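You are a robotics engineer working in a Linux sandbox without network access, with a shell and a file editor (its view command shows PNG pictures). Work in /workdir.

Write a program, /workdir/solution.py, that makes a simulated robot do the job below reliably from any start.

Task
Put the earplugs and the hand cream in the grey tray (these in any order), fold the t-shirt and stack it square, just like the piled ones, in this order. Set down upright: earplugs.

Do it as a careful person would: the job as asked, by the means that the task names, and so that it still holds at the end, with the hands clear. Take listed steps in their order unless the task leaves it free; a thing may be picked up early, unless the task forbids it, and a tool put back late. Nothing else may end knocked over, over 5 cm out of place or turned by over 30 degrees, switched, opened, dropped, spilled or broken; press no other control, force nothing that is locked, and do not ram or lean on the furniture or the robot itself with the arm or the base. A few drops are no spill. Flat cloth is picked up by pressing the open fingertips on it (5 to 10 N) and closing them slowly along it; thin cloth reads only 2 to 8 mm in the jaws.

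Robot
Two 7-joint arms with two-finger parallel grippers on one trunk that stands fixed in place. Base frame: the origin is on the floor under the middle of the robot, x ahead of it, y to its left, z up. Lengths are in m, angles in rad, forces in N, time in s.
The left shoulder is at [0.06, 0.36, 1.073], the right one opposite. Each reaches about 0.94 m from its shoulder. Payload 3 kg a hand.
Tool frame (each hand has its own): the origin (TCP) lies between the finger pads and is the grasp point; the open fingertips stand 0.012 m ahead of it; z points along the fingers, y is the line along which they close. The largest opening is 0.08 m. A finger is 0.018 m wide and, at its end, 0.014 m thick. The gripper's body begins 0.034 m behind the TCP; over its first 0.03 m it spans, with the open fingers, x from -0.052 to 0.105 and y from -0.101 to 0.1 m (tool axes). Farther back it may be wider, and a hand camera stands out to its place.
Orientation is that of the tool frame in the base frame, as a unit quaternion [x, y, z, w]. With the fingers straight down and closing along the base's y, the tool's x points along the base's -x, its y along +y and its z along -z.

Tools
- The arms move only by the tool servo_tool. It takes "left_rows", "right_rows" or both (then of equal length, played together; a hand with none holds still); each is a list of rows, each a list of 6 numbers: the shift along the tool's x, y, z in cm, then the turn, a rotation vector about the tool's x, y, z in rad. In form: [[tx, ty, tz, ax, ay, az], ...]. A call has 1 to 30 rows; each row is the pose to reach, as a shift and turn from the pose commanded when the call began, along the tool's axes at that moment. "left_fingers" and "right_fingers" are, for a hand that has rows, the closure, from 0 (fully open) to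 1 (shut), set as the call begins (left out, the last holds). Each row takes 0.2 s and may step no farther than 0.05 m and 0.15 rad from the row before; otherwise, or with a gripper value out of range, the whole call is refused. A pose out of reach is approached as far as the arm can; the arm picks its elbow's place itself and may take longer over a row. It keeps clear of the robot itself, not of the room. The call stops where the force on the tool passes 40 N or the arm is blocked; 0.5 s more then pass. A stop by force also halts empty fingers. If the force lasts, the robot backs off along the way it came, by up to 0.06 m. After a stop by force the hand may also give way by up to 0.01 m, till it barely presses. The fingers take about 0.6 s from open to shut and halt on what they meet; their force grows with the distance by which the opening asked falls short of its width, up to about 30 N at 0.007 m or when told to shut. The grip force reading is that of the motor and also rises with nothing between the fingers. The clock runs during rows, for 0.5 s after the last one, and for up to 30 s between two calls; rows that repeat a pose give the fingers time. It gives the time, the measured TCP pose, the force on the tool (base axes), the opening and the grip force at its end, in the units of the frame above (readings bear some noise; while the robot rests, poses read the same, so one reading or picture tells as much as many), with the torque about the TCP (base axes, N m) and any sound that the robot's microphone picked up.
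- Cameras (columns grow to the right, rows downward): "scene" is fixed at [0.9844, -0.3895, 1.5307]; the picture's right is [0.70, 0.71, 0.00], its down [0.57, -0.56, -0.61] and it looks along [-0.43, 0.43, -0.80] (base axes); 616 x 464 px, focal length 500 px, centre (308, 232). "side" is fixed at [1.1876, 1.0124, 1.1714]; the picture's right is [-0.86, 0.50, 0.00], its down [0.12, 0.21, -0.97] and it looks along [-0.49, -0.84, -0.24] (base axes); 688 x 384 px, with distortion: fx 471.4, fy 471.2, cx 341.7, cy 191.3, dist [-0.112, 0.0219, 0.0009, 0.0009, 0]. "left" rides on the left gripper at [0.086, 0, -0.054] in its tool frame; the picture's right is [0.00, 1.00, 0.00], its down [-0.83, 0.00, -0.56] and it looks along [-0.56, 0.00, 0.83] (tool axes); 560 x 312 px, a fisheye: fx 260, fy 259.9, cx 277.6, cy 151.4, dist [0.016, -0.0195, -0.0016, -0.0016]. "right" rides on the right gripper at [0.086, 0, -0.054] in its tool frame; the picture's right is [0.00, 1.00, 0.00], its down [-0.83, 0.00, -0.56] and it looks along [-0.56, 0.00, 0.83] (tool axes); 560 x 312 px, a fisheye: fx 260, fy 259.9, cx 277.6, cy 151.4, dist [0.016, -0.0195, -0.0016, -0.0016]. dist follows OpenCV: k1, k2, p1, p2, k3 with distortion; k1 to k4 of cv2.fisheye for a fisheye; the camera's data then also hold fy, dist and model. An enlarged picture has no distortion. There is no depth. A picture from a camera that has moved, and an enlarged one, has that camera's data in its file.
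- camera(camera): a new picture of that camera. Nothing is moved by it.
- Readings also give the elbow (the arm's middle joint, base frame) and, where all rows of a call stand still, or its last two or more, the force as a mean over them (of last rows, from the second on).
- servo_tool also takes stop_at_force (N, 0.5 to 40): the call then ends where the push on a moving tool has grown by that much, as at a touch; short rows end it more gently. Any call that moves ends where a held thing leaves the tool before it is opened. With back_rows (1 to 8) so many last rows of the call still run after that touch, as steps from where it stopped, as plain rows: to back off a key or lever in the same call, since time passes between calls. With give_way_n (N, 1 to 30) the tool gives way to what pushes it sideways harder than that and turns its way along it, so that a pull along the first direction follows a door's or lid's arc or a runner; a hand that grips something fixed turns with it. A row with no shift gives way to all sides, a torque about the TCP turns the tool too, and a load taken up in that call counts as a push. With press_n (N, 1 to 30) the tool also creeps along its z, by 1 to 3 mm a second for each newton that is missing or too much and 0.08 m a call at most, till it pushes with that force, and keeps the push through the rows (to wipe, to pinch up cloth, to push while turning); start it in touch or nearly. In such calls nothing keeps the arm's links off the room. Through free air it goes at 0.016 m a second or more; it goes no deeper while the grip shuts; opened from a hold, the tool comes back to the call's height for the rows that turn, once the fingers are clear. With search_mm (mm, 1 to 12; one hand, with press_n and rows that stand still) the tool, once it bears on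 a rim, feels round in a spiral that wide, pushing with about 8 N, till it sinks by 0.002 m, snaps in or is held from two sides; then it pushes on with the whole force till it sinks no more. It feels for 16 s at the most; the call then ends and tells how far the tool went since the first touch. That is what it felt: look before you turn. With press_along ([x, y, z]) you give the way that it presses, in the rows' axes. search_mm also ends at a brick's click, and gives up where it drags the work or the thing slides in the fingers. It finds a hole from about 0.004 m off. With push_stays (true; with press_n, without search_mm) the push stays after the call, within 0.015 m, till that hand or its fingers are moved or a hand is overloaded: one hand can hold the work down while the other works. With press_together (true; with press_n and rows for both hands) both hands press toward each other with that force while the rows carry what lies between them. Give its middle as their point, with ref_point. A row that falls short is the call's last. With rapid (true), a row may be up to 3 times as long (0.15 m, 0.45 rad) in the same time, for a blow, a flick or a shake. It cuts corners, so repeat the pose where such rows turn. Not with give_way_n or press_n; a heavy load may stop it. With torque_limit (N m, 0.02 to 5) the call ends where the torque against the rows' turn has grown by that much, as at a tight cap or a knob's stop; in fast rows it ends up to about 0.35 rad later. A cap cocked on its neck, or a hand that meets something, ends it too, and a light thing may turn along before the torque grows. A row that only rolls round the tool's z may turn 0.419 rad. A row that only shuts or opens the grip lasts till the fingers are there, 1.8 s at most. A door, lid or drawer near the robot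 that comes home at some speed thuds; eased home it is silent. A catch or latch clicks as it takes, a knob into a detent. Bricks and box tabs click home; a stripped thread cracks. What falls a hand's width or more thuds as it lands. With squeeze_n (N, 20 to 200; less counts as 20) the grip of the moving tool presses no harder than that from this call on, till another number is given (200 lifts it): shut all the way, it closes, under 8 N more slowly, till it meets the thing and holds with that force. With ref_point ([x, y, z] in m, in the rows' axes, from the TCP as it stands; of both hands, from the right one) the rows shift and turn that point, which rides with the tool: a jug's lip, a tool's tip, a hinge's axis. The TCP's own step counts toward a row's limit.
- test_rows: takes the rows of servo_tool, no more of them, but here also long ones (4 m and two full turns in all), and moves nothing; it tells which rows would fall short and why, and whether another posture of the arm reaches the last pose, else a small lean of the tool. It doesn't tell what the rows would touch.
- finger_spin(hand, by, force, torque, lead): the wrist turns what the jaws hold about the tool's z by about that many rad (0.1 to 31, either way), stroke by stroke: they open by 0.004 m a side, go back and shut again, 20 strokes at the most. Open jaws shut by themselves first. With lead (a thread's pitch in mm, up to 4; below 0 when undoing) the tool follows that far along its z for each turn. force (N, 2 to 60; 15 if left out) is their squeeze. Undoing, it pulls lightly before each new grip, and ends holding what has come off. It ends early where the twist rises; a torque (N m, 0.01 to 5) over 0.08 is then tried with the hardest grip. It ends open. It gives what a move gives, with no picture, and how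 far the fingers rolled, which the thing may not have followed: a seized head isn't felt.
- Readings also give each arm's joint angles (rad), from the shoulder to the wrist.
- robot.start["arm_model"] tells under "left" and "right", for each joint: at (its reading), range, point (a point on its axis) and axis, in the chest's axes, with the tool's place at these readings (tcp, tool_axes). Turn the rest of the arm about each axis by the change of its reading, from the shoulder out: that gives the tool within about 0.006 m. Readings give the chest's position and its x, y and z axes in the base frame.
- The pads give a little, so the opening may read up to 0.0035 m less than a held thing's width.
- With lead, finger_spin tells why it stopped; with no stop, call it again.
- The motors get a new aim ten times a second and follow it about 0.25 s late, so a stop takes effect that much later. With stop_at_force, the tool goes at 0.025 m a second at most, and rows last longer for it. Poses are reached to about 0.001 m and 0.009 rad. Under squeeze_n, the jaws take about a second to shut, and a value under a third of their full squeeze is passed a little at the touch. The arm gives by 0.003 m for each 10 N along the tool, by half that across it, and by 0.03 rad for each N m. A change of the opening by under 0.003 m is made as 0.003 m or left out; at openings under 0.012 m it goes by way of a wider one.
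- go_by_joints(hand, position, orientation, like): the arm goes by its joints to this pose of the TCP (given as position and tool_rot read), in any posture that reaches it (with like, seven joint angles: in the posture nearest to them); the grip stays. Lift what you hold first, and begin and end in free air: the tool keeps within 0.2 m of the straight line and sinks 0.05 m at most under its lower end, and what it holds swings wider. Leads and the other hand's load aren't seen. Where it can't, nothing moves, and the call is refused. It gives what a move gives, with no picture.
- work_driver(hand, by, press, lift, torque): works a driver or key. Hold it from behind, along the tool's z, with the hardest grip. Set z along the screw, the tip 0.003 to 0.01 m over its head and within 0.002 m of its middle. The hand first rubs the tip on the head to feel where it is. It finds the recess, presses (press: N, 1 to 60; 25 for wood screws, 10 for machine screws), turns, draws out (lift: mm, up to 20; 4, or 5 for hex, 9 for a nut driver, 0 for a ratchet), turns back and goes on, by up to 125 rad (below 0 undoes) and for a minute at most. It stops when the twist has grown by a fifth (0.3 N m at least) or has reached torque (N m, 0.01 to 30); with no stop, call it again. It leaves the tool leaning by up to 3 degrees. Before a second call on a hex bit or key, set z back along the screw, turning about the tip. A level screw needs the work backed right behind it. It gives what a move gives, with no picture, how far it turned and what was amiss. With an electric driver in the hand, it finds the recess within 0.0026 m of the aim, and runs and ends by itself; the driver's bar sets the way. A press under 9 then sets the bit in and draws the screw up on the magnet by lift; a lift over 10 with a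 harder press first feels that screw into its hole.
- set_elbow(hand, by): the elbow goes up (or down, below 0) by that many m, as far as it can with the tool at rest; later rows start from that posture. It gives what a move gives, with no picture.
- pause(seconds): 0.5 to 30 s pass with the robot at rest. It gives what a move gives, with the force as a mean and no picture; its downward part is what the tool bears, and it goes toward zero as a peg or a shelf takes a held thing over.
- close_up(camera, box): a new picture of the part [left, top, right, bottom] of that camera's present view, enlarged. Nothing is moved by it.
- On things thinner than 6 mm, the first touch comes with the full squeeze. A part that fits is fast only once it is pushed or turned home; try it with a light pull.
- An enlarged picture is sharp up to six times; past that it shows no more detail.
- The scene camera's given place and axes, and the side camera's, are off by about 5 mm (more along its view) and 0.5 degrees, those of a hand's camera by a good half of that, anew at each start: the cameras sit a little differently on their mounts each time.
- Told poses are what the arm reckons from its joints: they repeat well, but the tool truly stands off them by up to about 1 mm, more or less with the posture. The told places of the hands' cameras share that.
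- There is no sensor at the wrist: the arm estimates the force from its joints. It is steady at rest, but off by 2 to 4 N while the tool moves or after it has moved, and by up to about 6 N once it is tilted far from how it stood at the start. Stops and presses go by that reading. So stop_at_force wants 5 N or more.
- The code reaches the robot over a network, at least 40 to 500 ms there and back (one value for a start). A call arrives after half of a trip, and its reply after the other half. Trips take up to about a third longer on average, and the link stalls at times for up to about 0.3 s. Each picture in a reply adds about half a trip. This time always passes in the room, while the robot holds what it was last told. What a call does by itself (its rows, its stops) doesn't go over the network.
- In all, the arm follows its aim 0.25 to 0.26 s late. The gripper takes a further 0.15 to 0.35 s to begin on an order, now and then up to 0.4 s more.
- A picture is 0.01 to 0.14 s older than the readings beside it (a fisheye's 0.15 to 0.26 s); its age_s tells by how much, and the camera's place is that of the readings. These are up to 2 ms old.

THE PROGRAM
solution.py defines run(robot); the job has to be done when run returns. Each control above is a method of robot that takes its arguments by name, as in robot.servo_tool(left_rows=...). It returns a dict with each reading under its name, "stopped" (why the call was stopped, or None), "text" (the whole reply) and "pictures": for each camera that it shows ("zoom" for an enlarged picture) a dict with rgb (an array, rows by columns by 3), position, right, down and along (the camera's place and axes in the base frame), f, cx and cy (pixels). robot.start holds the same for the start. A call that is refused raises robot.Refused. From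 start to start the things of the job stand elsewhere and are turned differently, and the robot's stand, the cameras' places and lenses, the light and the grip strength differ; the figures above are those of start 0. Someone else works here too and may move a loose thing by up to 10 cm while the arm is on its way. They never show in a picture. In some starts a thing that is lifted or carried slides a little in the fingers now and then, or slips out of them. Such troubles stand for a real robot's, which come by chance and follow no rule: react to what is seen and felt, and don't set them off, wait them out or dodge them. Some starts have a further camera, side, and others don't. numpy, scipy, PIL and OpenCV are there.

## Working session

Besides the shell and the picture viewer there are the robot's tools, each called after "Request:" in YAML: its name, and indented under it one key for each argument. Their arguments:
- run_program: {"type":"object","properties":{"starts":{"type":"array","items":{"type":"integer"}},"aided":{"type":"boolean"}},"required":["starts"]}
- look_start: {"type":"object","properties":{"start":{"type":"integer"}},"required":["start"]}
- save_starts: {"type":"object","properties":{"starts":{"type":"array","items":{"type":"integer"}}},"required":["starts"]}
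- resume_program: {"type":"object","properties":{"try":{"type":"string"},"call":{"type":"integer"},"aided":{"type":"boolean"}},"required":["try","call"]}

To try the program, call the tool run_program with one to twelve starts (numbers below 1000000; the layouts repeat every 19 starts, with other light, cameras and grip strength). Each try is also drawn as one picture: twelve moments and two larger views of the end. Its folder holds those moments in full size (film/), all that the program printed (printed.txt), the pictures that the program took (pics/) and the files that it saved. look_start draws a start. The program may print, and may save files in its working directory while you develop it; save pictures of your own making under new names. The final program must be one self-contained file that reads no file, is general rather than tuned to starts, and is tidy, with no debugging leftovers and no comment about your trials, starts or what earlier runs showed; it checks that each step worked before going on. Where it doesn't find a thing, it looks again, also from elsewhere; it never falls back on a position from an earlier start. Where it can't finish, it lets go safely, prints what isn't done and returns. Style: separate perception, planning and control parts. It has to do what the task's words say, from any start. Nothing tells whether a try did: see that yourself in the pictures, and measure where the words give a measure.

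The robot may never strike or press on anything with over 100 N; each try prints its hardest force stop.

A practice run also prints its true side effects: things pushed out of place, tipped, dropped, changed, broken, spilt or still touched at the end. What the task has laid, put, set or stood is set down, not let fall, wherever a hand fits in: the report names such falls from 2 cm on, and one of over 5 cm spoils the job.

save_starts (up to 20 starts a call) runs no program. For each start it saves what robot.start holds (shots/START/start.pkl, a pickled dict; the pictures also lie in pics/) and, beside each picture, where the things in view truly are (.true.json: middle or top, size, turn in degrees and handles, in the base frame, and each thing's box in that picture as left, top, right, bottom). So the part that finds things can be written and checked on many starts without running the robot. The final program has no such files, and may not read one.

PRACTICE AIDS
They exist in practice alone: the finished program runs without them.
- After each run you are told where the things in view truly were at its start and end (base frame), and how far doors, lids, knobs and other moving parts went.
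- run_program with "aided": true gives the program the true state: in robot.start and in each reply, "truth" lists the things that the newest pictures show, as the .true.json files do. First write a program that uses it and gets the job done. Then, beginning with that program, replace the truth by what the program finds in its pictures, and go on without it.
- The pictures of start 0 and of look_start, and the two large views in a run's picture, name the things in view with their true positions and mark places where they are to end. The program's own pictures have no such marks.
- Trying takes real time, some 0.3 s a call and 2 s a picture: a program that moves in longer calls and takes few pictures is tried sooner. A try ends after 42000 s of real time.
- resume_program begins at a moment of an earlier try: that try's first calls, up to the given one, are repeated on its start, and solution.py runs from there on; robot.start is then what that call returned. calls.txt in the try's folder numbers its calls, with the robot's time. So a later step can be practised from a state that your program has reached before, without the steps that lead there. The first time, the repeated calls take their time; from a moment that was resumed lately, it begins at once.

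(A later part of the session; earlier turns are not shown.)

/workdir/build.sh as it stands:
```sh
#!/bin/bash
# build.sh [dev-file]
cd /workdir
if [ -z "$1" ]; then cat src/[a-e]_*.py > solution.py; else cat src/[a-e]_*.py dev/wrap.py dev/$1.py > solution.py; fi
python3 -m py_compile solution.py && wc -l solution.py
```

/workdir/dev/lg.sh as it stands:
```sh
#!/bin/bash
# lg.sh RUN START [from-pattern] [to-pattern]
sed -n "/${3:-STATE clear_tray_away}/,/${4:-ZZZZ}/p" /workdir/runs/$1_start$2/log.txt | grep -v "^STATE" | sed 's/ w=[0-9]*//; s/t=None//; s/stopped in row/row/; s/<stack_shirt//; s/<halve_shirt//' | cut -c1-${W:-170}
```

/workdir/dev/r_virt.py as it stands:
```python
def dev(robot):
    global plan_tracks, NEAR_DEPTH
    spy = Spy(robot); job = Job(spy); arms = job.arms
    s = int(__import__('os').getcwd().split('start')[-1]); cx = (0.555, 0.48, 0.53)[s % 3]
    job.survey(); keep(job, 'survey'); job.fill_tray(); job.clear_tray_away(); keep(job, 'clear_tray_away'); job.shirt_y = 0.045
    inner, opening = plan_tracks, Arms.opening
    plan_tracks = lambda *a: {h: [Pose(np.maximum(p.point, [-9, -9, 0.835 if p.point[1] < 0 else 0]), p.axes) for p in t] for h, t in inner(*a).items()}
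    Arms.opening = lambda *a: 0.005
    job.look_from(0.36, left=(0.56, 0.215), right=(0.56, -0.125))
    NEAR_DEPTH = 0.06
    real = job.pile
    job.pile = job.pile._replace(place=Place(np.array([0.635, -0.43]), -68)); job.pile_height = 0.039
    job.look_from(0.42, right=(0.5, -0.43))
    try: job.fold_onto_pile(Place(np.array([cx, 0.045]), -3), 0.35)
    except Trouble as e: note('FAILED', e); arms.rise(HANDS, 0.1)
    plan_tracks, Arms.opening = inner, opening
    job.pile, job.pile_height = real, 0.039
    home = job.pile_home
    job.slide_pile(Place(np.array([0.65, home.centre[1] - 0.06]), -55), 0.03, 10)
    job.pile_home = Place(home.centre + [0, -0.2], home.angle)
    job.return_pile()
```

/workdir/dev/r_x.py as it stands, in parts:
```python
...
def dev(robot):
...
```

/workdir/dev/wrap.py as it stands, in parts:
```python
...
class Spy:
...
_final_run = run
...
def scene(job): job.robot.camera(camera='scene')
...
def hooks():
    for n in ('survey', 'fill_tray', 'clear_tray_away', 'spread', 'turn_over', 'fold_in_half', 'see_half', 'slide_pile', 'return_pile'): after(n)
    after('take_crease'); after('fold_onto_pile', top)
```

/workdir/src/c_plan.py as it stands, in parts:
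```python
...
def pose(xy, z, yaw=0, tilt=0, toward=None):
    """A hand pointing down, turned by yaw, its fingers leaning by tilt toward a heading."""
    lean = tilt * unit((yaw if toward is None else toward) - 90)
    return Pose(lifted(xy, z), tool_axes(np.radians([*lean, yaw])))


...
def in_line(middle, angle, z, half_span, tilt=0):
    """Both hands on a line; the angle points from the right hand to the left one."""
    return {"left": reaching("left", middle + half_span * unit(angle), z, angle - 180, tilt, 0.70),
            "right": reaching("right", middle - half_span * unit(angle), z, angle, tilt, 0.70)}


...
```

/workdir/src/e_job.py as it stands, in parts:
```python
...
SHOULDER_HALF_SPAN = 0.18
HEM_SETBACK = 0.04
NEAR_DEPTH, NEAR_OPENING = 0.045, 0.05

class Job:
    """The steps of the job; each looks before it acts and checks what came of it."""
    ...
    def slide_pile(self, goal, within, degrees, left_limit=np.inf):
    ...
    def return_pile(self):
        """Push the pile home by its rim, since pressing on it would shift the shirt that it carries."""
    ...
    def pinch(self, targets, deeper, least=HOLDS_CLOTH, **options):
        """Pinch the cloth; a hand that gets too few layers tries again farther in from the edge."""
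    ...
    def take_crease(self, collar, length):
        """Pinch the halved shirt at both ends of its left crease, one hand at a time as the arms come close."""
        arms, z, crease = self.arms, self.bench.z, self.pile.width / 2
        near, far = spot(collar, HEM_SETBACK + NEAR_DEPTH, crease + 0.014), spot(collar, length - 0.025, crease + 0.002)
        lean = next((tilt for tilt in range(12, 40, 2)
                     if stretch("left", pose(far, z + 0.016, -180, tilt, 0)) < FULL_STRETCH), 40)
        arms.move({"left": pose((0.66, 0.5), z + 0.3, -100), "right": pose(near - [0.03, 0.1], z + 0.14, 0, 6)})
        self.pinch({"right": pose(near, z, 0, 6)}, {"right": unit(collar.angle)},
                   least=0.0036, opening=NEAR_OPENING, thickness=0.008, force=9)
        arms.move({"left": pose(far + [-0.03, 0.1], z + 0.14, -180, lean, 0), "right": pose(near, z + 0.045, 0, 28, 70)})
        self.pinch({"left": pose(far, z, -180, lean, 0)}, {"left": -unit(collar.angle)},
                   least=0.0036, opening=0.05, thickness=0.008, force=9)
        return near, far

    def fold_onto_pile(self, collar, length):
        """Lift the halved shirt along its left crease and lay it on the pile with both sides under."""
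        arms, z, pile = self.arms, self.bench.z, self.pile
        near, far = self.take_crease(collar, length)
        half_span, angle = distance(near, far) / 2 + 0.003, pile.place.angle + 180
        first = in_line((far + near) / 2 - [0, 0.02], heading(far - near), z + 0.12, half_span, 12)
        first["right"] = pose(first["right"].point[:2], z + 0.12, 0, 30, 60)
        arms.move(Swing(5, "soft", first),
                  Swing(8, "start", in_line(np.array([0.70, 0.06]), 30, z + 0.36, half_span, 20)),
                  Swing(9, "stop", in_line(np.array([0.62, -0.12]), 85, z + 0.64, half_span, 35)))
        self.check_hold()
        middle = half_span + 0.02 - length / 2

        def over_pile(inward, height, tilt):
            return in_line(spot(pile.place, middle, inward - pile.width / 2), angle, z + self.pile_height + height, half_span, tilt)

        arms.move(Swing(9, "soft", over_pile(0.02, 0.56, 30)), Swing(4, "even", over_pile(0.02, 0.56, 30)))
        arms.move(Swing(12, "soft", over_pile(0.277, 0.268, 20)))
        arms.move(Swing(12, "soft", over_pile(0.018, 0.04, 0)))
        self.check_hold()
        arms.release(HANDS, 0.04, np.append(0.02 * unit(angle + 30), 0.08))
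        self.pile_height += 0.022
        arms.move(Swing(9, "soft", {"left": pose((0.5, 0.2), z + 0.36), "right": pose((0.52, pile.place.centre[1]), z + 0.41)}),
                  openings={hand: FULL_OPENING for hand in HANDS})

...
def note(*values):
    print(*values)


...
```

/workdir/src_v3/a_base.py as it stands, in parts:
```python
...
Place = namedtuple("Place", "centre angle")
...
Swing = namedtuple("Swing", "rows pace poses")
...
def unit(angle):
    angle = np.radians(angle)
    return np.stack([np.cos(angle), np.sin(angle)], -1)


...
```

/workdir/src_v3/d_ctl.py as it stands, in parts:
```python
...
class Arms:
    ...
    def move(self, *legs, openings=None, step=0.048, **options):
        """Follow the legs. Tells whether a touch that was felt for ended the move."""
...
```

```bash
cd /workdir && grep "#" runs/042_start3/log.txt | cut -c1-260; tail -1 runs/042_start3/log.txt | cut -c1-250
```

```text
   # 0.85 left 0 -180 0 10 0/10:r-3 0/20:r-2 25/10:r-3 25/20:r-1 25/28:r2 45/10:r-2 45/20:r-1
   # 0.85 left 0 -205 -25 10 0/10:r-2 0/20:r-2 25/10:r-2 25/20:r0 25/28:r4 45/10:r-2 45/20:r1
   # 0.85 left 0 -205 -25 24 0/10:r-3 0/20:r-2 25/10:r-3 25/20:r-2 25/28:r1 45/10:r-3 45/20:r-2
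   # 0.85 left 0.04 -180 0 8 0/10:r-3 0/20:r1 25/10:r-2 25/20:r1 25/28:r5 45/10:r-2 45/20:r1
   # 0.85 left 0.07 -180 0 8 0/10:r-2 0/20:r3 25/10:r-2 25/20:r3 25/28:6+ 45/10:r-2 45/20:r3
   # 0.85 left 0.04 -180 -60 30 0/10:r0 0/20:r4 25/10:r1 25/20:r5 25/28:6+ 45/10:r1 45/20:r5
   # 0.85 left 0.04 -180 -75 40 0/10:r5 0/20:6+ 25/10:6+ 25/20:6+ 25/28:6+ 45/10:6+ 45/20:6+
   # 0.85 left 0.06 -180 -60 30 0/10:r1 0/20:r5 25/10:r1 25/20:6+ 25/28:6+ 45/10:r1 45/20:r5
   # 0.875 left 0 -180 0 20 0/10:r-3 0/20:r-3 25/10:r-3 25/20:r-2 25/28:r-2 45/10:r-3 45/20:r-3
   # 0.875 left 0 -205 -25 20 0/10:r-3 0/20:r-2 25/10:r-2 25/20:r-2 25/28:r1 45/10:r-2 45/20:r-2
   # 0.875 left 0 -205 -25 24 0/10:r-3 0/20:r-2 25/10:r-3 25/20:r-2 25/28:r1 45/10:r-3 45/20:r-2
   # 0.875 left 0.04 -180 0 16 0/10:r-3 0/20:r-2 25/10:r-3 25/20:r-2 25/28:r2 45/10:r-3 45/20:r-2
   # 0.875 left 0.07 -180 0 16 0/10:r-3 0/20:r-2 25/10:r-3 25/20:r0 25/28:r3 45/10:r-2 45/20:r0
   # 0.875 left 0.04 -180 -60 30 0/10:r-1 0/20:r3 25/10:r0 25/20:r5 25/28:6+ 45/10:r0 45/20:r5
   # 0.875 left 0.04 -180 -75 44 0/10:r5! 0/20:6+ 25/10:6+ 25/20:6+ 25/28:6+ 45/10:6+ 45/20:6+
   # 0.875 left 0.06 -180 -60 30 0/10:r0 0/20:r4 25/10:r1 25/20:6+ 25/28:6+ 45/10:r1 45/20:6+
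   # 0.875 left 0.06 -180 -60 30 0/10:r0 0/20:r4 25/10:r1 25/20:6+ 25/28:6+ 45/10:r1 45/20:6+
```

```bash
cd /workdir && python3 - <<'EOF'
p='src/e_job.py'; s=open(p).read()
def rep(a,b,cnt=1):
    global s
    assert s.count(a)>=1,a
    s=s.replace(a,b,cnt)
def between(a,b,new):
    global s
    i=s.index(a); j=s.index(b,i); s=s[:i]+new+s[j:]
rep("HEM_SETBACK = 0.04\n","HEM_SETBACK = 0.035\n")
between('        arms.move({"left": pose((0.66, 0.5)','        return near, far','''        arms.move(Swing(8, "start", {"left": pose((0.68, 0.25), z + 0.26, -100, 5, -20), "right": pose((0.55, -0.15), z + 0.3, 0, 5)}),
                  Swing(7, "stop", {"left": pose(far, z + 0.1, -180, lean, 0), "right": pose(near - [0.03, 0.24], z + 0.14, 0, 20)}))
        self.pinch({"left": pose(far, z, -180, lean, 0)}, {"left": -unit(collar.angle)},
                   least=0.0036, opening=0.05, thickness=0.008, force=9)
        arms.move({"left": pose(far - [0.005, 0], z + 0.052, -180, 34, -62)},
                  {"right": pose(near - [0.02, 0.07], z + 0.08, 0, 20)})
        self.pinch({"right": pose(near, z, 0, 20)}, {"right": unit(collar.angle)},
                   least=0.0036, opening=NEAR_OPENING, thickness=0.008, force=9)
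''')
between('        first = in_line(','                  Swing(8, "start", in_line(np.array([0.70','''        arms.move(Swing(5, "soft", {"left": pose(far - [0, 0.02], z + 0.12, -180, 34, -55),
                                    "right": pose(near - [0.003, 0.02], z + 0.12, 0, 28, 25)}),
''')
open(p,'w').write(s)
p='dev/r_virt.py'; s=open(p).read()
rep("(0.555, 0.48, 0.53)[s % 3]","(0.56, 0.49, 0.535)[s % 3]")
rep("NEAR_DEPTH = 0.06\n","NEAR_DEPTH = 0.055\n")
rep("-3), 0.35)","-3), 0.345)")
between("    job.slide_pile(Place(np.array([0.65","ZZZ" if 0 else "    job.return_pile()","""    job.slide_pile(Place(home.centre + [-0.04, 0], -15), 0.03, 10)
    job.pile_home = Place(home.centre + [0.0, -0.05], home.angle)
""")
open(p,'w').write(s)
EOF
./build.sh r_virt
```

```text
1349 solution.py
```

Request:
run_program:
  starts: [3,10,14]
  aided: true

```text
start 3: the program ran to its end; ended at 150 s after 95 calls; force stops 0; side effects: tee pile was pushed out of place; picture: runs/043_start3/film.png
truly, at the start (base frame, m): earplugs middle [0.603, -0.047, 0.763], turned -114.0 degrees; grey tray top [0.799, 0.187, 0.744], turned -117.0 degrees; hand cream middle [0.71, 0.01, 0.755], turned 18.0 degrees; work t-shirt middle [0.79, -0.291, 0.757], its own corners (two of the hem, then the upper outer ends) [[0.758, -0.438, 0.742], [0.78, -0.432, 0.741], [0.596, -0.231, 0.741], [0.687, -0.324, 0.746]], the middle of its top edge [0.854, -0.038, 0.746], 32% lying open; grey tray middle [0.799, 0.187, 0.752], turned -117.0 degrees
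truly, at the end (base frame, m): earplugs middle [0.799, 0.421, 0.767], turned -84.0 degrees; grey tray top [0.761, 0.431, 0.744], turned -90.0 degrees; hand cream middle [0.742, 0.43, 0.759], turned -13.0 degrees; work t-shirt middle [0.783, -0.374, 0.756], its own corners (two of the hem, then the upper outer ends) [[0.752, -0.522, 0.742], [0.784, -0.508, 0.741], [0.588, -0.325, 0.741], [0.684, -0.412, 0.746]], the middle of its top edge [0.824, -0.114, 0.747], 33% lying open; folded work t-shirt middle [0.828, -0.774, 0.769], turned -92.0 degrees

start 10: the program ran to its end; ended at 141 s after 91 calls; force stops 0; side effects: tee pile was pushed out of place; picture: runs/043_start10/film.png
truly, at the start (base frame, m): earplugs middle [0.613, 0.059, 0.763], turned 1.0 degrees; grey tray top [0.754, 0.183, 0.744], turned -96.0 degrees; hand cream middle [0.765, 0.05, 0.755], turned 58.0 degrees; work t-shirt middle [0.79, -0.291, 0.757], its own corners (two of the hem, then the upper outer ends) [[0.758, -0.438, 0.742], [0.78, -0.432, 0.741], [0.596, -0.231, 0.741], [0.687, -0.324, 0.746]], the middle of its top edge [0.854, -0.038, 0.746], 32% lying open; grey tray middle [0.754, 0.183, 0.752], turned -96.0 degrees
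truly, at the end (base frame, m): earplugs middle [0.785, 0.428, 0.767], turned -2.0 degrees; grey tray top [0.748, 0.433, 0.744], turned -90.0 degrees; hand cream middle [0.727, 0.432, 0.759], turned 56.0 degrees; work t-shirt middle [0.785, -0.351, 0.756], its own corners (two of the hem, then the upper outer ends) [[0.754, -0.503, 0.742], [0.786, -0.484, 0.741], [0.59, -0.301, 0.741], [0.687, -0.388, 0.746]], the middle of its top edge [0.827, -0.09, 0.748], 33% lying open; folded work t-shirt middle [0.79, -0.767, 0.769], turned -94.0 degrees; folded work t-shirt middle [0.795, -0.777, 0.749], turned -96.0 degrees

start 14: the program ran to its end; ended at 179 s after 98 calls; force stops 0; side effects: tee pile was pushed out of place; picture: runs/043_start14/film.png
truly, at the start (base frame, m): earplugs middle [0.6, 0.01, 0.763], turned 109.0 degrees; grey tray top [0.784, 0.215, 0.744], turned -112.0 degrees; hand cream middle [0.687, 0.074, 0.755], turned -47.0 degrees; work t-shirt middle [0.79, -0.291, 0.757], its own corners (two of the hem, then the upper outer ends) [[0.758, -0.438, 0.742], [0.78, -0.432, 0.741], [0.596, -0.231, 0.741], [0.687, -0.324, 0.746]], the middle of its top edge [0.854, -0.038, 0.746], 32% lying open; grey tray middle [0.784, 0.215, 0.752], turned -112.0 degrees
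truly, at the end (base frame, m): earplugs middle [0.802, 0.419, 0.767], turned 121.0 degrees; grey tray top [0.76, 0.434, 0.744], turned -90.0 degrees; hand cream middle [0.743, 0.433, 0.759], turned -33.0 degrees; work t-shirt middle [0.79, -0.291, 0.757], its own corners (two of the hem, then the upper outer ends) [[0.758, -0.438, 0.742], [0.78, -0.432, 0.741], [0.596, -0.231, 0.741], [0.687, -0.324, 0.746]], the middle of its top edge [0.854, -0.038, 0.746], 32% lying open; folded work t-shirt middle [0.816, -0.789, 0.769], turned -86.0 degrees
```

```bash
cd /workdir && cat > dev/sh.sh <<'EOF'
#!/bin/bash
# sh.sh RUN START [from] [to] : short log
W=400 /workdir/dev/lg.sh "$@" | grep -v "T hem\|,0.749 \|touch_down\|search<\|rise<\|^  File\|^    [~^a-z]\|^       *[~^]" | sed 's/np.float64//g; s/Place(centre=array//g; s/\(\.[0-9]\{3\}\)[0-9]*/\1/g; s/<dev[^ ]*//; s/angle=//g' | { if [ -z "$Q" ]; then sed 's/ q[-0-9.,]*//g'; else cat; fi; } | cut -c1-${WW:-190}
EOF
chmod +x dev/sh.sh; for s in 3 10 14; do echo == $s; Q=1 dev/sh.sh 043 $s take_crease | sed 's/ F[-0-9,]*//g; s/ o[0-9.]* g[0-9]*//g' | grep -v "drag<\|set_fing"; done
```

```text
== 3
[57] take_crease<fold_onto_pile 15 t=86.2 | l 0.886,0.163,0.840 q0.0,1.2,0.3,1.0,-0.6,0.6,-2.6 | r 0.625,-0.053,0.879 q0.4,0.5,0.1,2.1,-0.6,0.4,1.0
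[58] pinch<pinch<take_crease 4 t=88.2 | l 0.881,0.163,0.762 q0.1,1.3,0.3,0.9,-0.6,0.6,-2.6
[62] take_crease<fold_onto_pile 8 t=94.0 | l 0.882,0.164,0.787 q-0.2,1.4,0.8,0.9,-0.3,0.7,-3.1 | r 0.638,0.117,0.820 q0.6,0.8,0.1,1.5,-0.6,0.6,1.1
[63] pinch<pinch<take_crease 5 t=95.5 | r 0.653,0.189,0.763 q0.7,1.2,0.1,1.1,-0.5,0.7,1.1
[67] fold_onto_pile 22 t=104.0 | l 0.631,-0.002,1.380 q0.0,0.1,0.6,1.4,-0.1,1.1,-1.1 | r 0.611,-0.238,1.376 q0.0,-0.3,0.2,1.8,0.1,1.0,-1.3
[68] fold_onto_pile 13 t=107.2 | l 0.473,-0.332,1.340 q0.7,0.6,0.6,1.0,-0.4,0.9,0.0 | r 0.562,-0.550,1.340 q-0.1,-0.3,-0.2,1.9,-0.1,1.0,-2.2
[69] fold_onto_pile 12 t=110.3 | l 0.710,-0.234,1.047 q0.5,1.0,0.5,0.9,-0.5,0.7,-0.2 | r 0.799,-0.454,1.048 q-0.0,0.5,-0.1,1.6,0.1,0.7,-2.1
[70] fold_onto_pile 12 t=113.2 | l 0.470,-0.332,0.834 q0.8,1.1,0.4,1.0,-0.5,1.0,0.0 | r 0.558,-0.552,0.835 q-0.2,0.4,-0.1,2.3,0.1,0.5,-2.4
[72] release<fold_onto_pile 2 t=115.5 | l 0.454,-0.320,0.914 q0.7,1.0,0.5,1.1,-0.5,1.1,0.1 | r 0.543,-0.539,0.916 q-0.2,0.1,-0.1,2.3,0.0,0.7,-2.3
[73] fold_onto_pile 9 t=117.8 | l 0.500,0.201,1.099 q0.0,-0.3,0.3,2.3,0.1,1.1,0.3 | r 0.521,-0.430,1.150 q-0.2,-0.3,0.0,2.2,0.0,1.3,-0.2
      T folded work t-shirt 0.824,-0.704,0.769 -83.0
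      T folded work t-shirt 0.785,-0.699,0.769 -98.0
      T folded work t-shirt 0.785,-0.699,0.769 -98.0
   # push ([ 0.761, -0.7  ]), (-9.565)) ([ 0.702, -0.542]), (-99.565)) ([ 0.713, -0.617]), (-94.753)) ([ 0.779, -0.768]), (-4.753)) home ([ 0.803, -0.76 ]), (6.009))
[86] push<return_pile 16 t=135.3 | r 0.709,-0.503,0.758 q0.0,0.8,-0.2,1.7,0.2,0.6,1.4
[87] push<return_pile 9 t=137.8 | r 0.714,-0.614,0.758 q-0.2,0.9,-0.2,1.5,0.2,0.7,1.2
[88] push<return_pile 4 t=139.1 | r 0.716,-0.583,0.856 q-0.1,0.7,-0.3,1.6,0.1,0.8,1.3
      T folded work t-shirt 0.803,-0.771,0.769 -95.0
   # push ([ 0.782, -0.773]), (-5.420)) ([ 0.602, -0.81 ]), (-5.420)) ([ 0.626, -0.815]), (-3.312)) ([ 0.805, -0.772]), (-3.312)) home ([ 0.803, -0.76 ]), (6.009))
[91] push<return_pile 11 t=145.1 | r 0.560,-0.806,0.755 q-0.6,0.8,-0.1,1.7,0.2,0.6,-0.8
[92] push<return_pile 6 t=146.9 | r 0.625,-0.815,0.756 q-0.6,1.0,-0.1,1.4,0.2,0.7,-0.7
[93] push<return_pile 4 t=148.4 | r 0.590,-0.813,0.861 q-0.6,0.7,-0.1,1.7,0.2,0.8,-0.8
      T folded work t-shirt 0.828,-0.774,0.769 -92.0
   # push ([ 0.803, -0.775]), (-1.996)) ([ 0.627, -0.769]), (-1.996)) ([ 0.627, -0.769]), (-1.996)) ([ 0.803, -0.775]), (-1.996)) home ([ 0.803, -0.76 ]), (6.009))
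== 10
[58] take_crease<fold_onto_pile 15 t=85.5 | l 0.816,0.165,0.840 q-0.0,1.0,0.4,1.3,-0.6,0.8,-2.6 | r 0.555,-0.052,0.882 q0.4,0.3,0.1,2.3,-0.7,0.3,1.1
[59] pinch<pinch<take_crease 4 t=86.9 | l 0.815,0.164,0.761 q-0.0,1.1,0.4,1.2,-0.6,0.7,-2.6
[63] take_crease<fold_onto_pile 8 t=92.8 | l 0.811,0.165,0.788 q-0.4,1.2,0.8,1.4,-0.4,0.4,-3.0 | r 0.569,0.118,0.820 q0.7,0.7,0.1,1.8,-0.7,0.5,1.3
[64] pinch<pinch<take_crease 5 t=94.4 | r 0.584,0.188,0.763 q0.7,1.0,0.1,1.4,-0.6,0.6,1.3
[68] fold_onto_pile 22 t=103.2 | l 0.632,-0.004,1.380 q0.0,0.1,0.6,1.4,-0.1,1.1,-1.0 | r 0.611,-0.239,1.376 q-0.0,-0.3,0.2,1.8,0.1,1.0,-1.3
[69] fold_onto_pile 13 t=106.3 | l 0.472,-0.331,1.341 q0.7,0.6,0.6,1.0,-0.4,0.9,0.0 | r 0.561,-0.550,1.339 q-0.1,-0.4,-0.2,1.9,-0.1,1.0,-2.3
[70] fold_onto_pile 12 t=109.3 | l 0.710,-0.235,1.047 q0.5,1.0,0.4,0.9,-0.5,0.7,-0.3 | r 0.798,-0.454,1.047 q-0.1,0.5,-0.1,1.6,0.0,0.7,-2.1
[71] fold_onto_pile 12 t=112.3 | l 0.470,-0.334,0.836 q0.8,1.2,0.4,0.9,-0.5,1.0,0.0 | r 0.559,-0.552,0.835 q-0.3,0.4,-0.1,2.3,0.1,0.5,-2.4
[73] release<fold_onto_pile 2 t=114.7 | l 0.454,-0.321,0.916 q0.8,0.9,0.5,1.1,-0.4,1.1,0.1 | r 0.543,-0.539,0.915 q-0.3,0.1,-0.1,2.3,0.0,0.7,-2.3
[74] fold_onto_pile 9 t=117.2 | l 0.498,0.200,1.099 q0.0,-0.3,0.3,2.3,0.1,1.1,0.3 | r 0.520,-0.430,1.150 q-0.2,-0.3,0.1,2.2,0.0,1.3,-0.2
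      T folded work t-shirt 0.802,-0.712,0.769 -98.0
      T folded work t-shirt 0.777,-0.711,0.769 -98.0
      T folded work t-shirt 0.777,-0.711,0.769 -98.0
   # push ([ 0.751, -0.712]), (-8.845)) ([ 0.7  , -0.556]), (-98.845)) ([ 0.712, -0.613]), (-96.276)) ([ 0.765, -0.766]), (-6.276)) home ([ 0.776, -0.763]), (-8.261))
[87] push<return_pile 16 t=134.5 | r 0.705,-0.516,0.757 q-0.0,0.8,-0.2,1.7,0.2,0.6,1.4
[88] push<return_pile 8 t=136.7 | r 0.711,-0.612,0.756 q-0.2,0.9,-0.2,1.6,0.2,0.7,1.3
[89] push<return_pile 4 t=138.2 | r 0.716,-0.578,0.858 q-0.1,0.7,-0.3,1.6,0.1,0.8,1.3
      T folded work t-shirt 0.790,-0.767,0.769 -94.0
   # push ([ 0.763, -0.771]), (-4.471)) ([ 0.589, -0.736]), (-4.471)) ([ 0.604, -0.73 ]), (-6.086)) ([ 0.777, -0.77 ]), (-6.086)) home ([ 0.776, -0.763]), (-8.261))
== 14
[58] take_crease<fold_onto_pile 15 t=100.6 | l 0.861,0.166,0.839 q0.1,1.1,0.3,1.0,-0.5,0.8,-2.7 | r 0.603,-0.052,0.880 q0.4,0.4,0.1,2.1,-0.6,0.4,1.0
[59] pinch<pinch<take_crease 4 t=102.3 | l 0.859,0.164,0.761 q0.1,1.3,0.3,0.9,-0.5,0.8,-2.7
[63] take_crease<fold_onto_pile 8 t=109.3 | l 0.856,0.163,0.789 q-0.3,1.3,0.7,1.1,-0.3,0.5,-3.0 | r 0.612,0.118,0.820 q0.6,0.8,0.1,1.6,-0.6,0.5,1.2
[64] pinch<pinch<take_crease 5 t=111.1 | r 0.629,0.189,0.762 q0.7,1.1,0.1,1.2,-0.5,0.6,1.2
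[70] fold_onto_pile 22 t=124.0 | l 0.631,-0.000,1.381 q0.1,0.1,0.5,1.4,-0.1,1.1,-1.1 | r 0.608,-0.239,1.375 q0.0,-0.3,0.2,1.8,0.1,1.0,-1.3
[71] fold_onto_pile 13 t=127.4 | l 0.474,-0.332,1.337 q0.7,0.6,0.6,1.0,-0.4,0.9,-0.0 | r 0.560,-0.551,1.339 q-0.1,-0.4,-0.2,1.9,-0.1,1.0,-2.2
[72] fold_onto_pile 12 t=131.4 | l 0.710,-0.236,1.047 q0.5,1.0,0.4,0.9,-0.4,0.7,-0.3 | r 0.798,-0.455,1.046 q-0.0,0.5,-0.1,1.6,0.1,0.7,-2.1
[73] fold_onto_pile 12 t=134.7 | l 0.471,-0.333,0.835 q0.8,1.1,0.4,1.0,-0.4,1.0,0.0 | r 0.558,-0.551,0.835 q-0.2,0.4,-0.1,2.3,0.1,0.5,-2.4
[75] release<fold_onto_pile 2 t=137.5 | l 0.455,-0.321,0.915 q0.8,0.9,0.4,1.1,-0.4,1.0,0.0 | r 0.542,-0.539,0.914 q-0.2,0.1,-0.1,2.3,0.0,0.7,-2.3
[76] fold_onto_pile 9 t=140.3 | l 0.502,0.200,1.100 q0.1,-0.3,0.2,2.3,0.1,1.1,0.3 | r 0.520,-0.429,1.150 q-0.2,-0.3,0.0,2.2,0.0,1.3,-0.2
      T folded work t-shirt 0.808,-0.730,0.769 -86.0
      T folded work t-shirt 0.766,-0.727,0.769 -100.0
      T folded work t-shirt 0.766,-0.727,0.769 -100.0
   # push ([ 0.742, -0.728]), (-10.593)) ([ 0.575, -0.657]), (-10.593)) ([ 0.627, -0.711]), (-5.529)) ([ 0.8  , -0.761]), (-5.529)) home ([ 0.786, -0.785]), (3.903))
[89] push<return_pile 10 t=160.3 | r 0.534,-0.649,0.756 q-0.4,0.6,-0.1,2.2,0.2,0.3,-0.6
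[90] push<return_pile 9 t=163.0 | r 0.626,-0.710,0.755 q-0.5,0.8,-0.1,1.7,0.2,0.5,-0.6
[91] push<return_pile 4 t=164.6 | r 0.590,-0.708,0.860 q-0.5,0.5,-0.1,1.9,0.2,0.6,-0.6
      T folded work t-shirt 0.823,-0.745,0.769 -90.0
   # push ([ 0.8  , -0.748]), (-0.520)) ([ 0.801, -0.602]), (-90.520)) ([ 0.782, -0.64 ]), (-87.058)) ([ 0.791, -0.786]), (2.941)) home ([ 0.786, -0.785]), (3.903))
[94] push<return_pile 15 t=171.2 | r 0.803,-0.559,0.757 q-0.1,1.2,-0.3,1.1,0.2,0.9,1.3
[95] push<return_pile 7 t=173.4 | r 0.781,-0.639,0.755 q-0.2,1.2,-0.2,1.0,0.2,0.9,1.1
[96] push<return_pile 4 t=175.1 | r 0.780,-0.604,0.860 q-0.1,0.9,-0.3,1.2,0.2,1.0,1.1
      T folded work t-shirt 0.816,-0.789,0.769 -86.0
   # push ([ 0.795, -0.792]), (3.161)) ([ 0.618, -0.801]), (3.161)) ([ 0.618, -0.801]), (3.161)) ([ 0.795, -0.792]), (3.161)) home ([ 0.786, -0.785]), (3.903))
```

```bash
cd /workdir && cat > dev/r_var.py <<'EOF'
import os as _os
def dev(robot):
    global NEAR_DEPTH, NEAR_OPENING
    s = int(_os.getcwd().split('start')[-1]); v = s % 4
    NEAR_DEPTH, NEAR_OPENING = (0.045, 0.057)[v % 2], (0.05, 0.066)[v // 2]
    note('variant', v, NEAR_DEPTH, NEAR_OPENING)
    inner = Job.check_hold
    def check_hold(job, *a, **k):
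        if _sys._getframe(1).f_code.co_name == 'fold_onto_pile' and job.arms.pose('left').point[2] > 1.2: scene(job)
        inner(job, *a, **k)
    Job.check_hold = check_hold
    hooks()
    _final_run(Spy(robot))
EOF
./build.sh r_var
```

```text
1341 solution.py
```

Request:
run_program:
  starts: [60,61,62,63,64,65,66,67,68,69,70,71]
  aided: true

```text
start 60: the program ran to its end; ended at 342 s after 158 calls; force stops 0; side effects: none; picture: runs/044_start60/film.png
truly, at the start (base frame, m): earplugs middle [0.603, -0.047, 0.763], turned -114.0 degrees; grey tray top [0.799, 0.187, 0.744], turned -117.0 degrees; hand cream middle [0.71, 0.01, 0.755], turned 18.0 degrees; work t-shirt middle [0.79, -0.291, 0.757], its own corners (two of the hem, then the upper outer ends) [[0.758, -0.438, 0.742], [0.78, -0.432, 0.741], [0.596, -0.231, 0.741], [0.687, -0.324, 0.746]], the middle of its top edge [0.854, -0.038, 0.746], 32% lying open; grey tray middle [0.799, 0.187, 0.752], turned -117.0 degrees
truly, at the end (base frame, m): earplugs middle [0.826, 0.16, 0.767], turned -113.0 degrees; grey tray top [0.796, 0.181, 0.744], turned -117.0 degrees; hand cream middle [0.776, 0.188, 0.759], turned -39.0 degrees; work t-shirt middle [0.812, -0.697, 0.792], its own corners (two of the hem, then the upper outer ends) [[0.923, -0.708, 0.781], [0.959, -0.773, 0.781], [0.881, -0.655, 0.793], [0.86, -0.755, 0.78]], the middle of its top edge [0.998, -0.699, 0.781], 28% lying open; grey tray middle [0.796, 0.181, 0.752], turned -117.0 degrees; folded work t-shirt middle [0.829, -0.693, 0.769], turned -90.0 degrees; folded work t-shirt middle [0.837, -0.701, 0.749], turned -92.0 degrees

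start 61: the program ran to its end; ended at 320 s after 155 calls; force stops 0; side effects: none; picture: runs/044_start61/film.png
truly, at the start (base frame, m): earplugs middle [0.665, 0.151, 0.763], turned -108.0 degrees; grey tray top [0.677, 0.342, 0.744], turned -81.0 degrees; hand cream middle [0.786, 0.206, 0.755], turned -165.0 degrees; work t-shirt middle [0.79, -0.141, 0.757], its own corners (two of the hem, then the upper outer ends) [[0.758, -0.288, 0.742], [0.78, -0.282, 0.741], [0.596, -0.081, 0.741], [0.687, -0.174, 0.746]], the middle of its top edge [0.854, 0.112, 0.746], 32% lying open; grey tray middle [0.677, 0.342, 0.752], turned -81.0 degrees
truly, at the end (base frame, m): earplugs middle [0.719, 0.341, 0.767], turned -114.0 degrees; grey tray top [0.676, 0.336, 0.744], turned -82.0 degrees; hand cream middle [0.657, 0.333, 0.759], turned -171.0 degrees; work t-shirt middle [0.799, -0.581, 0.792], its own corners (two of the hem, then the upper outer ends) [[0.916, -0.588, 0.781], [0.945, -0.647, 0.781], [0.872, -0.552, 0.792], [0.848, -0.64, 0.78]], the middle of its top edge [0.982, -0.578, 0.781], 27% lying open; grey tray middle [0.676, 0.336, 0.752], turned -82.0 degrees; folded work t-shirt middle [0.826, -0.57, 0.769], turned -90.0 degrees; folded work t-shirt middle [0.832, -0.579, 0.749], turned -93.0 degrees

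start 62: the program ran to its end; ended at 310 s after 144 calls; force stops 0; side effects: none; picture: runs/044_start62/film.png
truly, at the start (base frame, m): earplugs middle [0.615, 0.191, 0.763], turned -97.0 degrees; grey tray top [0.741, 0.364, 0.744], turned -64.0 degrees; hand cream middle [0.7, 0.216, 0.755], turned -97.0 degrees; work t-shirt middle [0.79, -0.141, 0.757], its own corners (two of the hem, then the upper outer ends) [[0.758, -0.288, 0.742], [0.78, -0.282, 0.741], [0.596, -0.081, 0.741], [0.687, -0.174, 0.746]], the middle of its top edge [0.854, 0.112, 0.746], 32% lying open; grey tray middle [0.741, 0.364, 0.752], turned -64.0 degrees
truly, at the end (base frame, m): earplugs middle [0.779, 0.381, 0.767], turned -101.0 degrees; grey tray top [0.743, 0.362, 0.744], turned -64.0 degrees; hand cream middle [0.725, 0.354, 0.759], turned -131.0 degrees; work t-shirt middle [0.787, -0.585, 0.793], its own corners (two of the hem, then the upper outer ends) [[0.903, -0.613, 0.781], [0.905, -0.688, 0.781], [0.867, -0.561, 0.792], [0.824, -0.653, 0.78]], the middle of its top edge [0.962, -0.636, 0.781], 28% lying open; grey tray middle [0.743, 0.362, 0.752], turned -64.0 degrees; folded work t-shirt middle [0.81, -0.579, 0.769], turned -104.0 degrees; folded work t-shirt middle [0.813, -0.582, 0.749], turned -106.0 degrees

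start 63: the program ran to its end; ended at 265 s after 135 calls; force stops 1, the hardest at 40 N; side effects: tee pile was pushed out of place; work tee is still touched; picture: runs/044_start63/film.png
truly, at the start (base frame, m): earplugs middle [0.629, -0.076, 0.763], turned 23.0 degrees; grey tray top [0.709, 0.187, 0.744], turned -104.0 degrees; hand cream middle [0.687, 0.001, 0.755], turned 177.0 degrees; work t-shirt middle [0.79, -0.291, 0.757], its own corners (two of the hem, then the upper outer ends) [[0.758, -0.438, 0.742], [0.78, -0.432, 0.741], [0.596, -0.231, 0.741], [0.687, -0.324, 0.746]], the middle of its top edge [0.854, -0.038, 0.746], 32% lying open; grey tray middle [0.709, 0.187, 0.752], turned -104.0 degrees
truly, at the end (base frame, m): earplugs middle [0.745, 0.42, 0.767], turned 34.0 degrees; grey tray top [0.708, 0.429, 0.744], turned -90.0 degrees; hand cream middle [0.687, 0.427, 0.759], turned 161.0 degrees; work t-shirt middle [0.72, 0.037, 0.75], its own corners (two of the hem, then the upper outer ends) [[0.596, -0.225, 0.742], [0.565, 0.229, 0.747], [0.715, 0.289, 0.741], [0.724, -0.157, 0.745]], the middle of its top edge [0.601, 0.057, 0.746], 44% lying open; grey tray middle [0.708, 0.429, 0.752], turned -90.0 degrees
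<run_path>.Trouble: the right hand did not get where it should

start 64: the program ran to its end; ended at 269 s after 142 calls; force stops 1, the hardest at 40 N; side effects: work tee is still touched; picture: runs/044_start64/film.png
truly, at the start (base frame, m): earplugs middle [0.607, 0.073, 0.763], turned 159.0 degrees; grey tray top [0.708, 0.238, 0.744], turned -92.0 degrees; hand cream middle [0.619, -0.01, 0.755], turned -116.0 degrees; work t-shirt middle [0.79, -0.241, 0.757], its own corners (two of the hem, then the upper outer ends) [[0.758, -0.388, 0.742], [0.78, -0.382, 0.741], [0.596, -0.181, 0.741], [0.687, -0.274, 0.746]], the middle of its top edge [0.854, 0.012, 0.746], 32% lying open; grey tray middle [0.708, 0.238, 0.752], turned -92.0 degrees
truly, at the end (base frame, m): earplugs middle [0.746, 0.463, 0.767], turned 157.0 degrees; grey tray top [0.705, 0.468, 0.744], turned -90.0 degrees; hand cream middle [0.683, 0.466, 0.759], turned -132.0 degrees; work t-shirt middle [0.781, -0.635, 0.793], its own corners (two of the hem, then the upper outer ends) [[0.925, -0.648, 0.781], [0.906, -0.699, 0.781], [0.831, -0.59, 0.79], [0.838, -0.705, 0.78]], the middle of its top edge [0.959, -0.663, 0.781], 27% lying open; folded work t-shirt middle [0.797, -0.642, 0.749], turned -98.0 degrees; folded work t-shirt middle [0.792, -0.628, 0.769], turned -95.0 degrees
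<run_path>.Trouble: a move was stopped: stopped in row 22 (right hand): the force on the tool passed its limit at 40 N (the readings are from after the stop); the commanded pose is now the measured one

start 65: the program ran to its end; ended at 337 s after 171 calls; force stops 0; side effects: none; picture: runs/044_start65/film.png
truly, at the start (base frame, m): earplugs middle [0.728, 0.065, 0.763], turned 14.0 degrees; grey tray top [0.764, 0.245, 0.744], turned -97.0 degrees; hand cream middle [0.634, 0.041, 0.755], turned 178.0 degrees; work t-shirt middle [0.79, -0.241, 0.757], its own corners (two of the hem, then the upper outer ends) [[0.758, -0.388, 0.742], [0.78, -0.382, 0.741], [0.596, -0.181, 0.741], [0.687, -0.274, 0.746]], the middle of its top edge [0.854, 0.012, 0.746], 32% lying open; grey tray middle [0.764, 0.245, 0.752], turned -97.0 degrees
truly, at the end (base frame, m): earplugs middle [0.802, 0.237, 0.767], turned 52.0 degrees; grey tray top [0.761, 0.241, 0.744], turned -97.0 degrees; hand cream middle [0.741, 0.242, 0.759], turned 140.0 degrees; work t-shirt middle [0.745, -0.682, 0.798], its own corners (two of the hem, then the upper outer ends) [[0.792, -0.738, 0.789], [0.677, -0.621, 0.797], [0.858, -0.637, 0.795], [0.762, -0.738, 0.78]], the middle of its top edge [0.939, -0.679, 0.781], 25% lying open; grey tray middle [0.761, 0.241, 0.752], turned -97.0 degrees; folded work t-shirt middle [0.817, -0.688, 0.769], turned -89.0 degrees; folded work t-shirt middle [0.823, -0.695, 0.749], turned -92.0 degrees
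Looking for the hand cream again: a move was stopped: stopped in row 13 (left hand): the held thing left the tool; the commanded pose is now the measured one

start 66: the program ran to its end; ended at 327 s after 169 calls; force stops 0; side effects: none; picture: runs/044_start66/film.png
truly, at the start (base frame, m): earplugs middle [0.639, -0.041, 0.763], turned 42.0 degrees; grey tray top [0.81, 0.223, 0.744], turned -118.0 degrees; hand cream middle [0.771, 0.092, 0.755], turned -168.0 degrees; work t-shirt middle [0.79, -0.291, 0.757], its own corners (two of the hem, then the upper outer ends) [[0.758, -0.438, 0.742], [0.78, -0.432, 0.741], [0.596, -0.231, 0.741], [0.687, -0.324, 0.746]], the middle of its top edge [0.854, -0.038, 0.746], 32% lying open; grey tray middle [0.81, 0.223, 0.752], turned -118.0 degrees
truly, at the end (base frame, m): earplugs middle [0.836, 0.194, 0.767], turned 44.0 degrees; grey tray top [0.802, 0.218, 0.744], turned -118.0 degrees; hand cream middle [0.782, 0.223, 0.759], turned -166.0 degrees; work t-shirt middle [0.805, -0.714, 0.792], its own corners (two of the hem, then the upper outer ends) [[0.942, -0.69, 0.781], [0.944, -0.79, 0.786], [0.887, -0.682, 0.788], [0.833, -0.746, 0.787]], the middle of its top edge [0.966, -0.734, 0.784], 28% lying open; grey tray middle [0.802, 0.218, 0.752], turned -118.0 degrees; folded work t-shirt middle [0.825, -0.704, 0.769], turned -94.0 degrees; folded work t-shirt middle [0.831, -0.718, 0.749], turned -97.0 degrees

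start 67: the program ran to its end; ended at 285 s after 153 calls; force stops 0; side effects: none; picture: runs/044_start67/film.png
truly, at the start (base frame, m): earplugs middle [0.613, 0.059, 0.763], turned 1.0 degrees; grey tray top [0.754, 0.183, 0.744], turned -96.0 degrees; hand cream middle [0.765, 0.05, 0.755], turned 58.0 degrees; work t-shirt middle [0.79, -0.291, 0.757], its own corners (two of the hem, then the upper outer ends) [[0.758, -0.438, 0.742], [0.78, -0.432, 0.741], [0.596, -0.231, 0.741], [0.687, -0.324, 0.746]], the middle of its top edge [0.854, -0.038, 0.746], 32% lying open; grey tray middle [0.754, 0.183, 0.752], turned -96.0 degrees
truly, at the end (base frame, m): earplugs middle [0.794, 0.174, 0.767], turned -5.0 degrees; grey tray top [0.753, 0.18, 0.744], turned -96.0 degrees; hand cream middle [0.735, 0.182, 0.759], turned 51.0 degrees; work t-shirt middle [0.787, -0.703, 0.793], its own corners (two of the hem, then the upper outer ends) [[0.916, -0.731, 0.781], [0.909, -0.776, 0.78], [0.848, -0.676, 0.788], [0.863, -0.743, 0.787]], the middle of its top edge [0.953, -0.741, 0.781], 28% lying open; grey tray middle [0.753, 0.18, 0.752], turned -96.0 degrees; folded work t-shirt middle [0.808, -0.695, 0.769], turned -98.0 degrees; folded work t-shirt middle [0.812, -0.706, 0.749], turned -101.0 degrees

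start 68: the program ran to its end; ended at 328 s after 160 calls; force stops 0; side effects: none; picture: runs/044_start68/film.png
truly, at the start (base frame, m): earplugs middle [0.61, 0.093, 0.763], turned 175.0 degrees; grey tray top [0.767, 0.256, 0.744], turned -93.0 degrees; hand cream middle [0.782, 0.098, 0.755], turned -66.0 degrees; work t-shirt middle [0.79, -0.241, 0.757], its own corners (two of the hem, then the upper outer ends) [[0.758, -0.388, 0.742], [0.78, -0.382, 0.741], [0.596, -0.181, 0.741], [0.687, -0.274, 0.746]], the middle of its top edge [0.854, 0.012, 0.746], 32% lying open; grey tray middle [0.767, 0.256, 0.752], turned -93.0 degrees
truly, at the end (base frame, m): earplugs middle [0.806, 0.244, 0.767], turned 172.0 degrees; grey tray top [0.765, 0.25, 0.744], turned -93.0 degrees; hand cream middle [0.746, 0.248, 0.759], turned -69.0 degrees; work t-shirt middle [0.81, -0.648, 0.792], its own corners (two of the hem, then the upper outer ends) [[0.941, -0.662, 0.781], [0.921, -0.72, 0.793], [0.883, -0.613, 0.794], [0.842, -0.703, 0.781]], the middle of its top edge [0.987, -0.67, 0.781], 28% lying open; grey tray middle [0.765, 0.25, 0.752], turned -93.0 degrees; folded work t-shirt middle [0.834, -0.642, 0.769], turned -96.0 degrees

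start 69: the program ran to its end; ended at 324 s after 162 calls; force stops 0; side effects: none; picture: runs/044_start69/film.png
truly, at the start (base frame, m): earplugs middle [0.597, 0.07, 0.763], turned -34.0 degrees; grey tray top [0.658, 0.227, 0.744], turned -78.0 degrees; hand cream middle [0.678, 0.067, 0.755], turned 160.0 degrees; work t-shirt middle [0.79, -0.241, 0.757], its own corners (two of the hem, then the upper outer ends) [[0.758, -0.388, 0.742], [0.78, -0.382, 0.741], [0.596, -0.181, 0.741], [0.687, -0.274, 0.746]], the middle of its top edge [0.854, 0.012, 0.746], 32% lying open; grey tray middle [0.658, 0.227, 0.752], turned -78.0 degrees
truly, at the end (base frame, m): earplugs middle [0.696, 0.228, 0.767], turned -37.0 degrees; grey tray top [0.657, 0.222, 0.744], turned -78.0 degrees; hand cream middle [0.638, 0.218, 0.759], turned 127.0 degrees; work t-shirt middle [0.815, -0.655, 0.793], its own corners (two of the hem, then the upper outer ends) [[0.919, -0.685, 0.781], [0.964, -0.745, 0.781], [0.883, -0.627, 0.79], [0.857, -0.7, 0.785]], the middle of its top edge [0.993, -0.648, 0.781], 28% lying open; grey tray middle [0.657, 0.222, 0.752], turned -78.0 degrees; folded work t-shirt middle [0.837, -0.65, 0.769], turned -89.0 degrees

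start 70: the program ran to its end; ended at 350 s after 168 calls; force stops 0; side effects: none; picture: runs/044_start70/film.png
truly, at the start (base frame, m): earplugs middle [0.586, 0.101, 0.763], turned -82.0 degrees; grey tray top [0.814, 0.237, 0.744], turned -72.0 degrees; hand cream middle [0.797, 0.098, 0.755], turned 12.0 degrees; work t-shirt middle [0.79, -0.241, 0.757], its own corners (two of the hem, then the upper outer ends) [[0.758, -0.388, 0.742], [0.78, -0.382, 0.741], [0.596, -0.181, 0.741], [0.687, -0.274, 0.746]], the middle of its top edge [0.854, 0.012, 0.746], 32% lying open; grey tray middle [0.814, 0.237, 0.752], turned -72.0 degrees
truly, at the end (base frame, m): earplugs middle [0.85, 0.24, 0.767], turned -81.0 degrees; grey tray top [0.811, 0.23, 0.744], turned -72.0 degrees; hand cream middle [0.792, 0.225, 0.759], turned 9.0 degrees; work t-shirt middle [0.786, -0.665, 0.791], its own corners (two of the hem, then the upper outer ends) [[0.904, -0.689, 0.781], [0.903, -0.764, 0.78], [0.86, -0.645, 0.789], [0.83, -0.724, 0.78]], the middle of its top edge [0.956, -0.721, 0.781], 29% lying open; grey tray middle [0.811, 0.23, 0.752], turned -72.0 degrees; folded work t-shirt middle [0.809, -0.66, 0.769], turned -103.0 degrees; folded work t-shirt middle [0.812, -0.665, 0.749], turned -106.0 degrees
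Looking for the hand cream again: a move was stopped: stopped in row 5 (left hand): the held thing left the tool; the commanded pose is now the measured one

start 71: the program ran to its end; ended at 291 s after 154 calls; force stops 0; side effects: none; picture: runs/044_start71/film.png
truly, at the start (base frame, m): earplugs middle [0.6, 0.01, 0.763], turned 109.0 degrees; grey tray top [0.784, 0.215, 0.744], turned -112.0 degrees; hand cream middle [0.687, 0.074, 0.755], turned -47.0 degrees; work t-shirt middle [0.79, -0.291, 0.757], its own corners (two of the hem, then the upper outer ends) [[0.758, -0.438, 0.742], [0.78, -0.432, 0.741], [0.596, -0.231, 0.741], [0.687, -0.324, 0.746]], the middle of its top edge [0.854, -0.038, 0.746], 32% lying open; grey tray middle [0.784, 0.215, 0.752], turned -112.0 degrees
truly, at the end (base frame, m): earplugs middle [0.819, 0.195, 0.767], turned 104.0 degrees; grey tray top [0.783, 0.211, 0.744], turned -112.0 degrees; hand cream middle [0.764, 0.216, 0.759], turned -54.0 degrees; work t-shirt middle [0.8, -0.742, 0.792], its own corners (two of the hem, then the upper outer ends) [[0.937, -0.736, 0.781], [0.924, -0.829, 0.781], [0.871, -0.699, 0.789], [0.854, -0.784, 0.786]], the middle of its top edge [0.98, -0.762, 0.781], 29% lying open; grey tray middle [0.783, 0.211, 0.752], turned -112.0 degrees; folded work t-shirt middle [0.814, -0.737, 0.769], turned -89.0 degrees; folded work t-shirt middle [0.82, -0.744, 0.749], turned -92.0 degrees
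```

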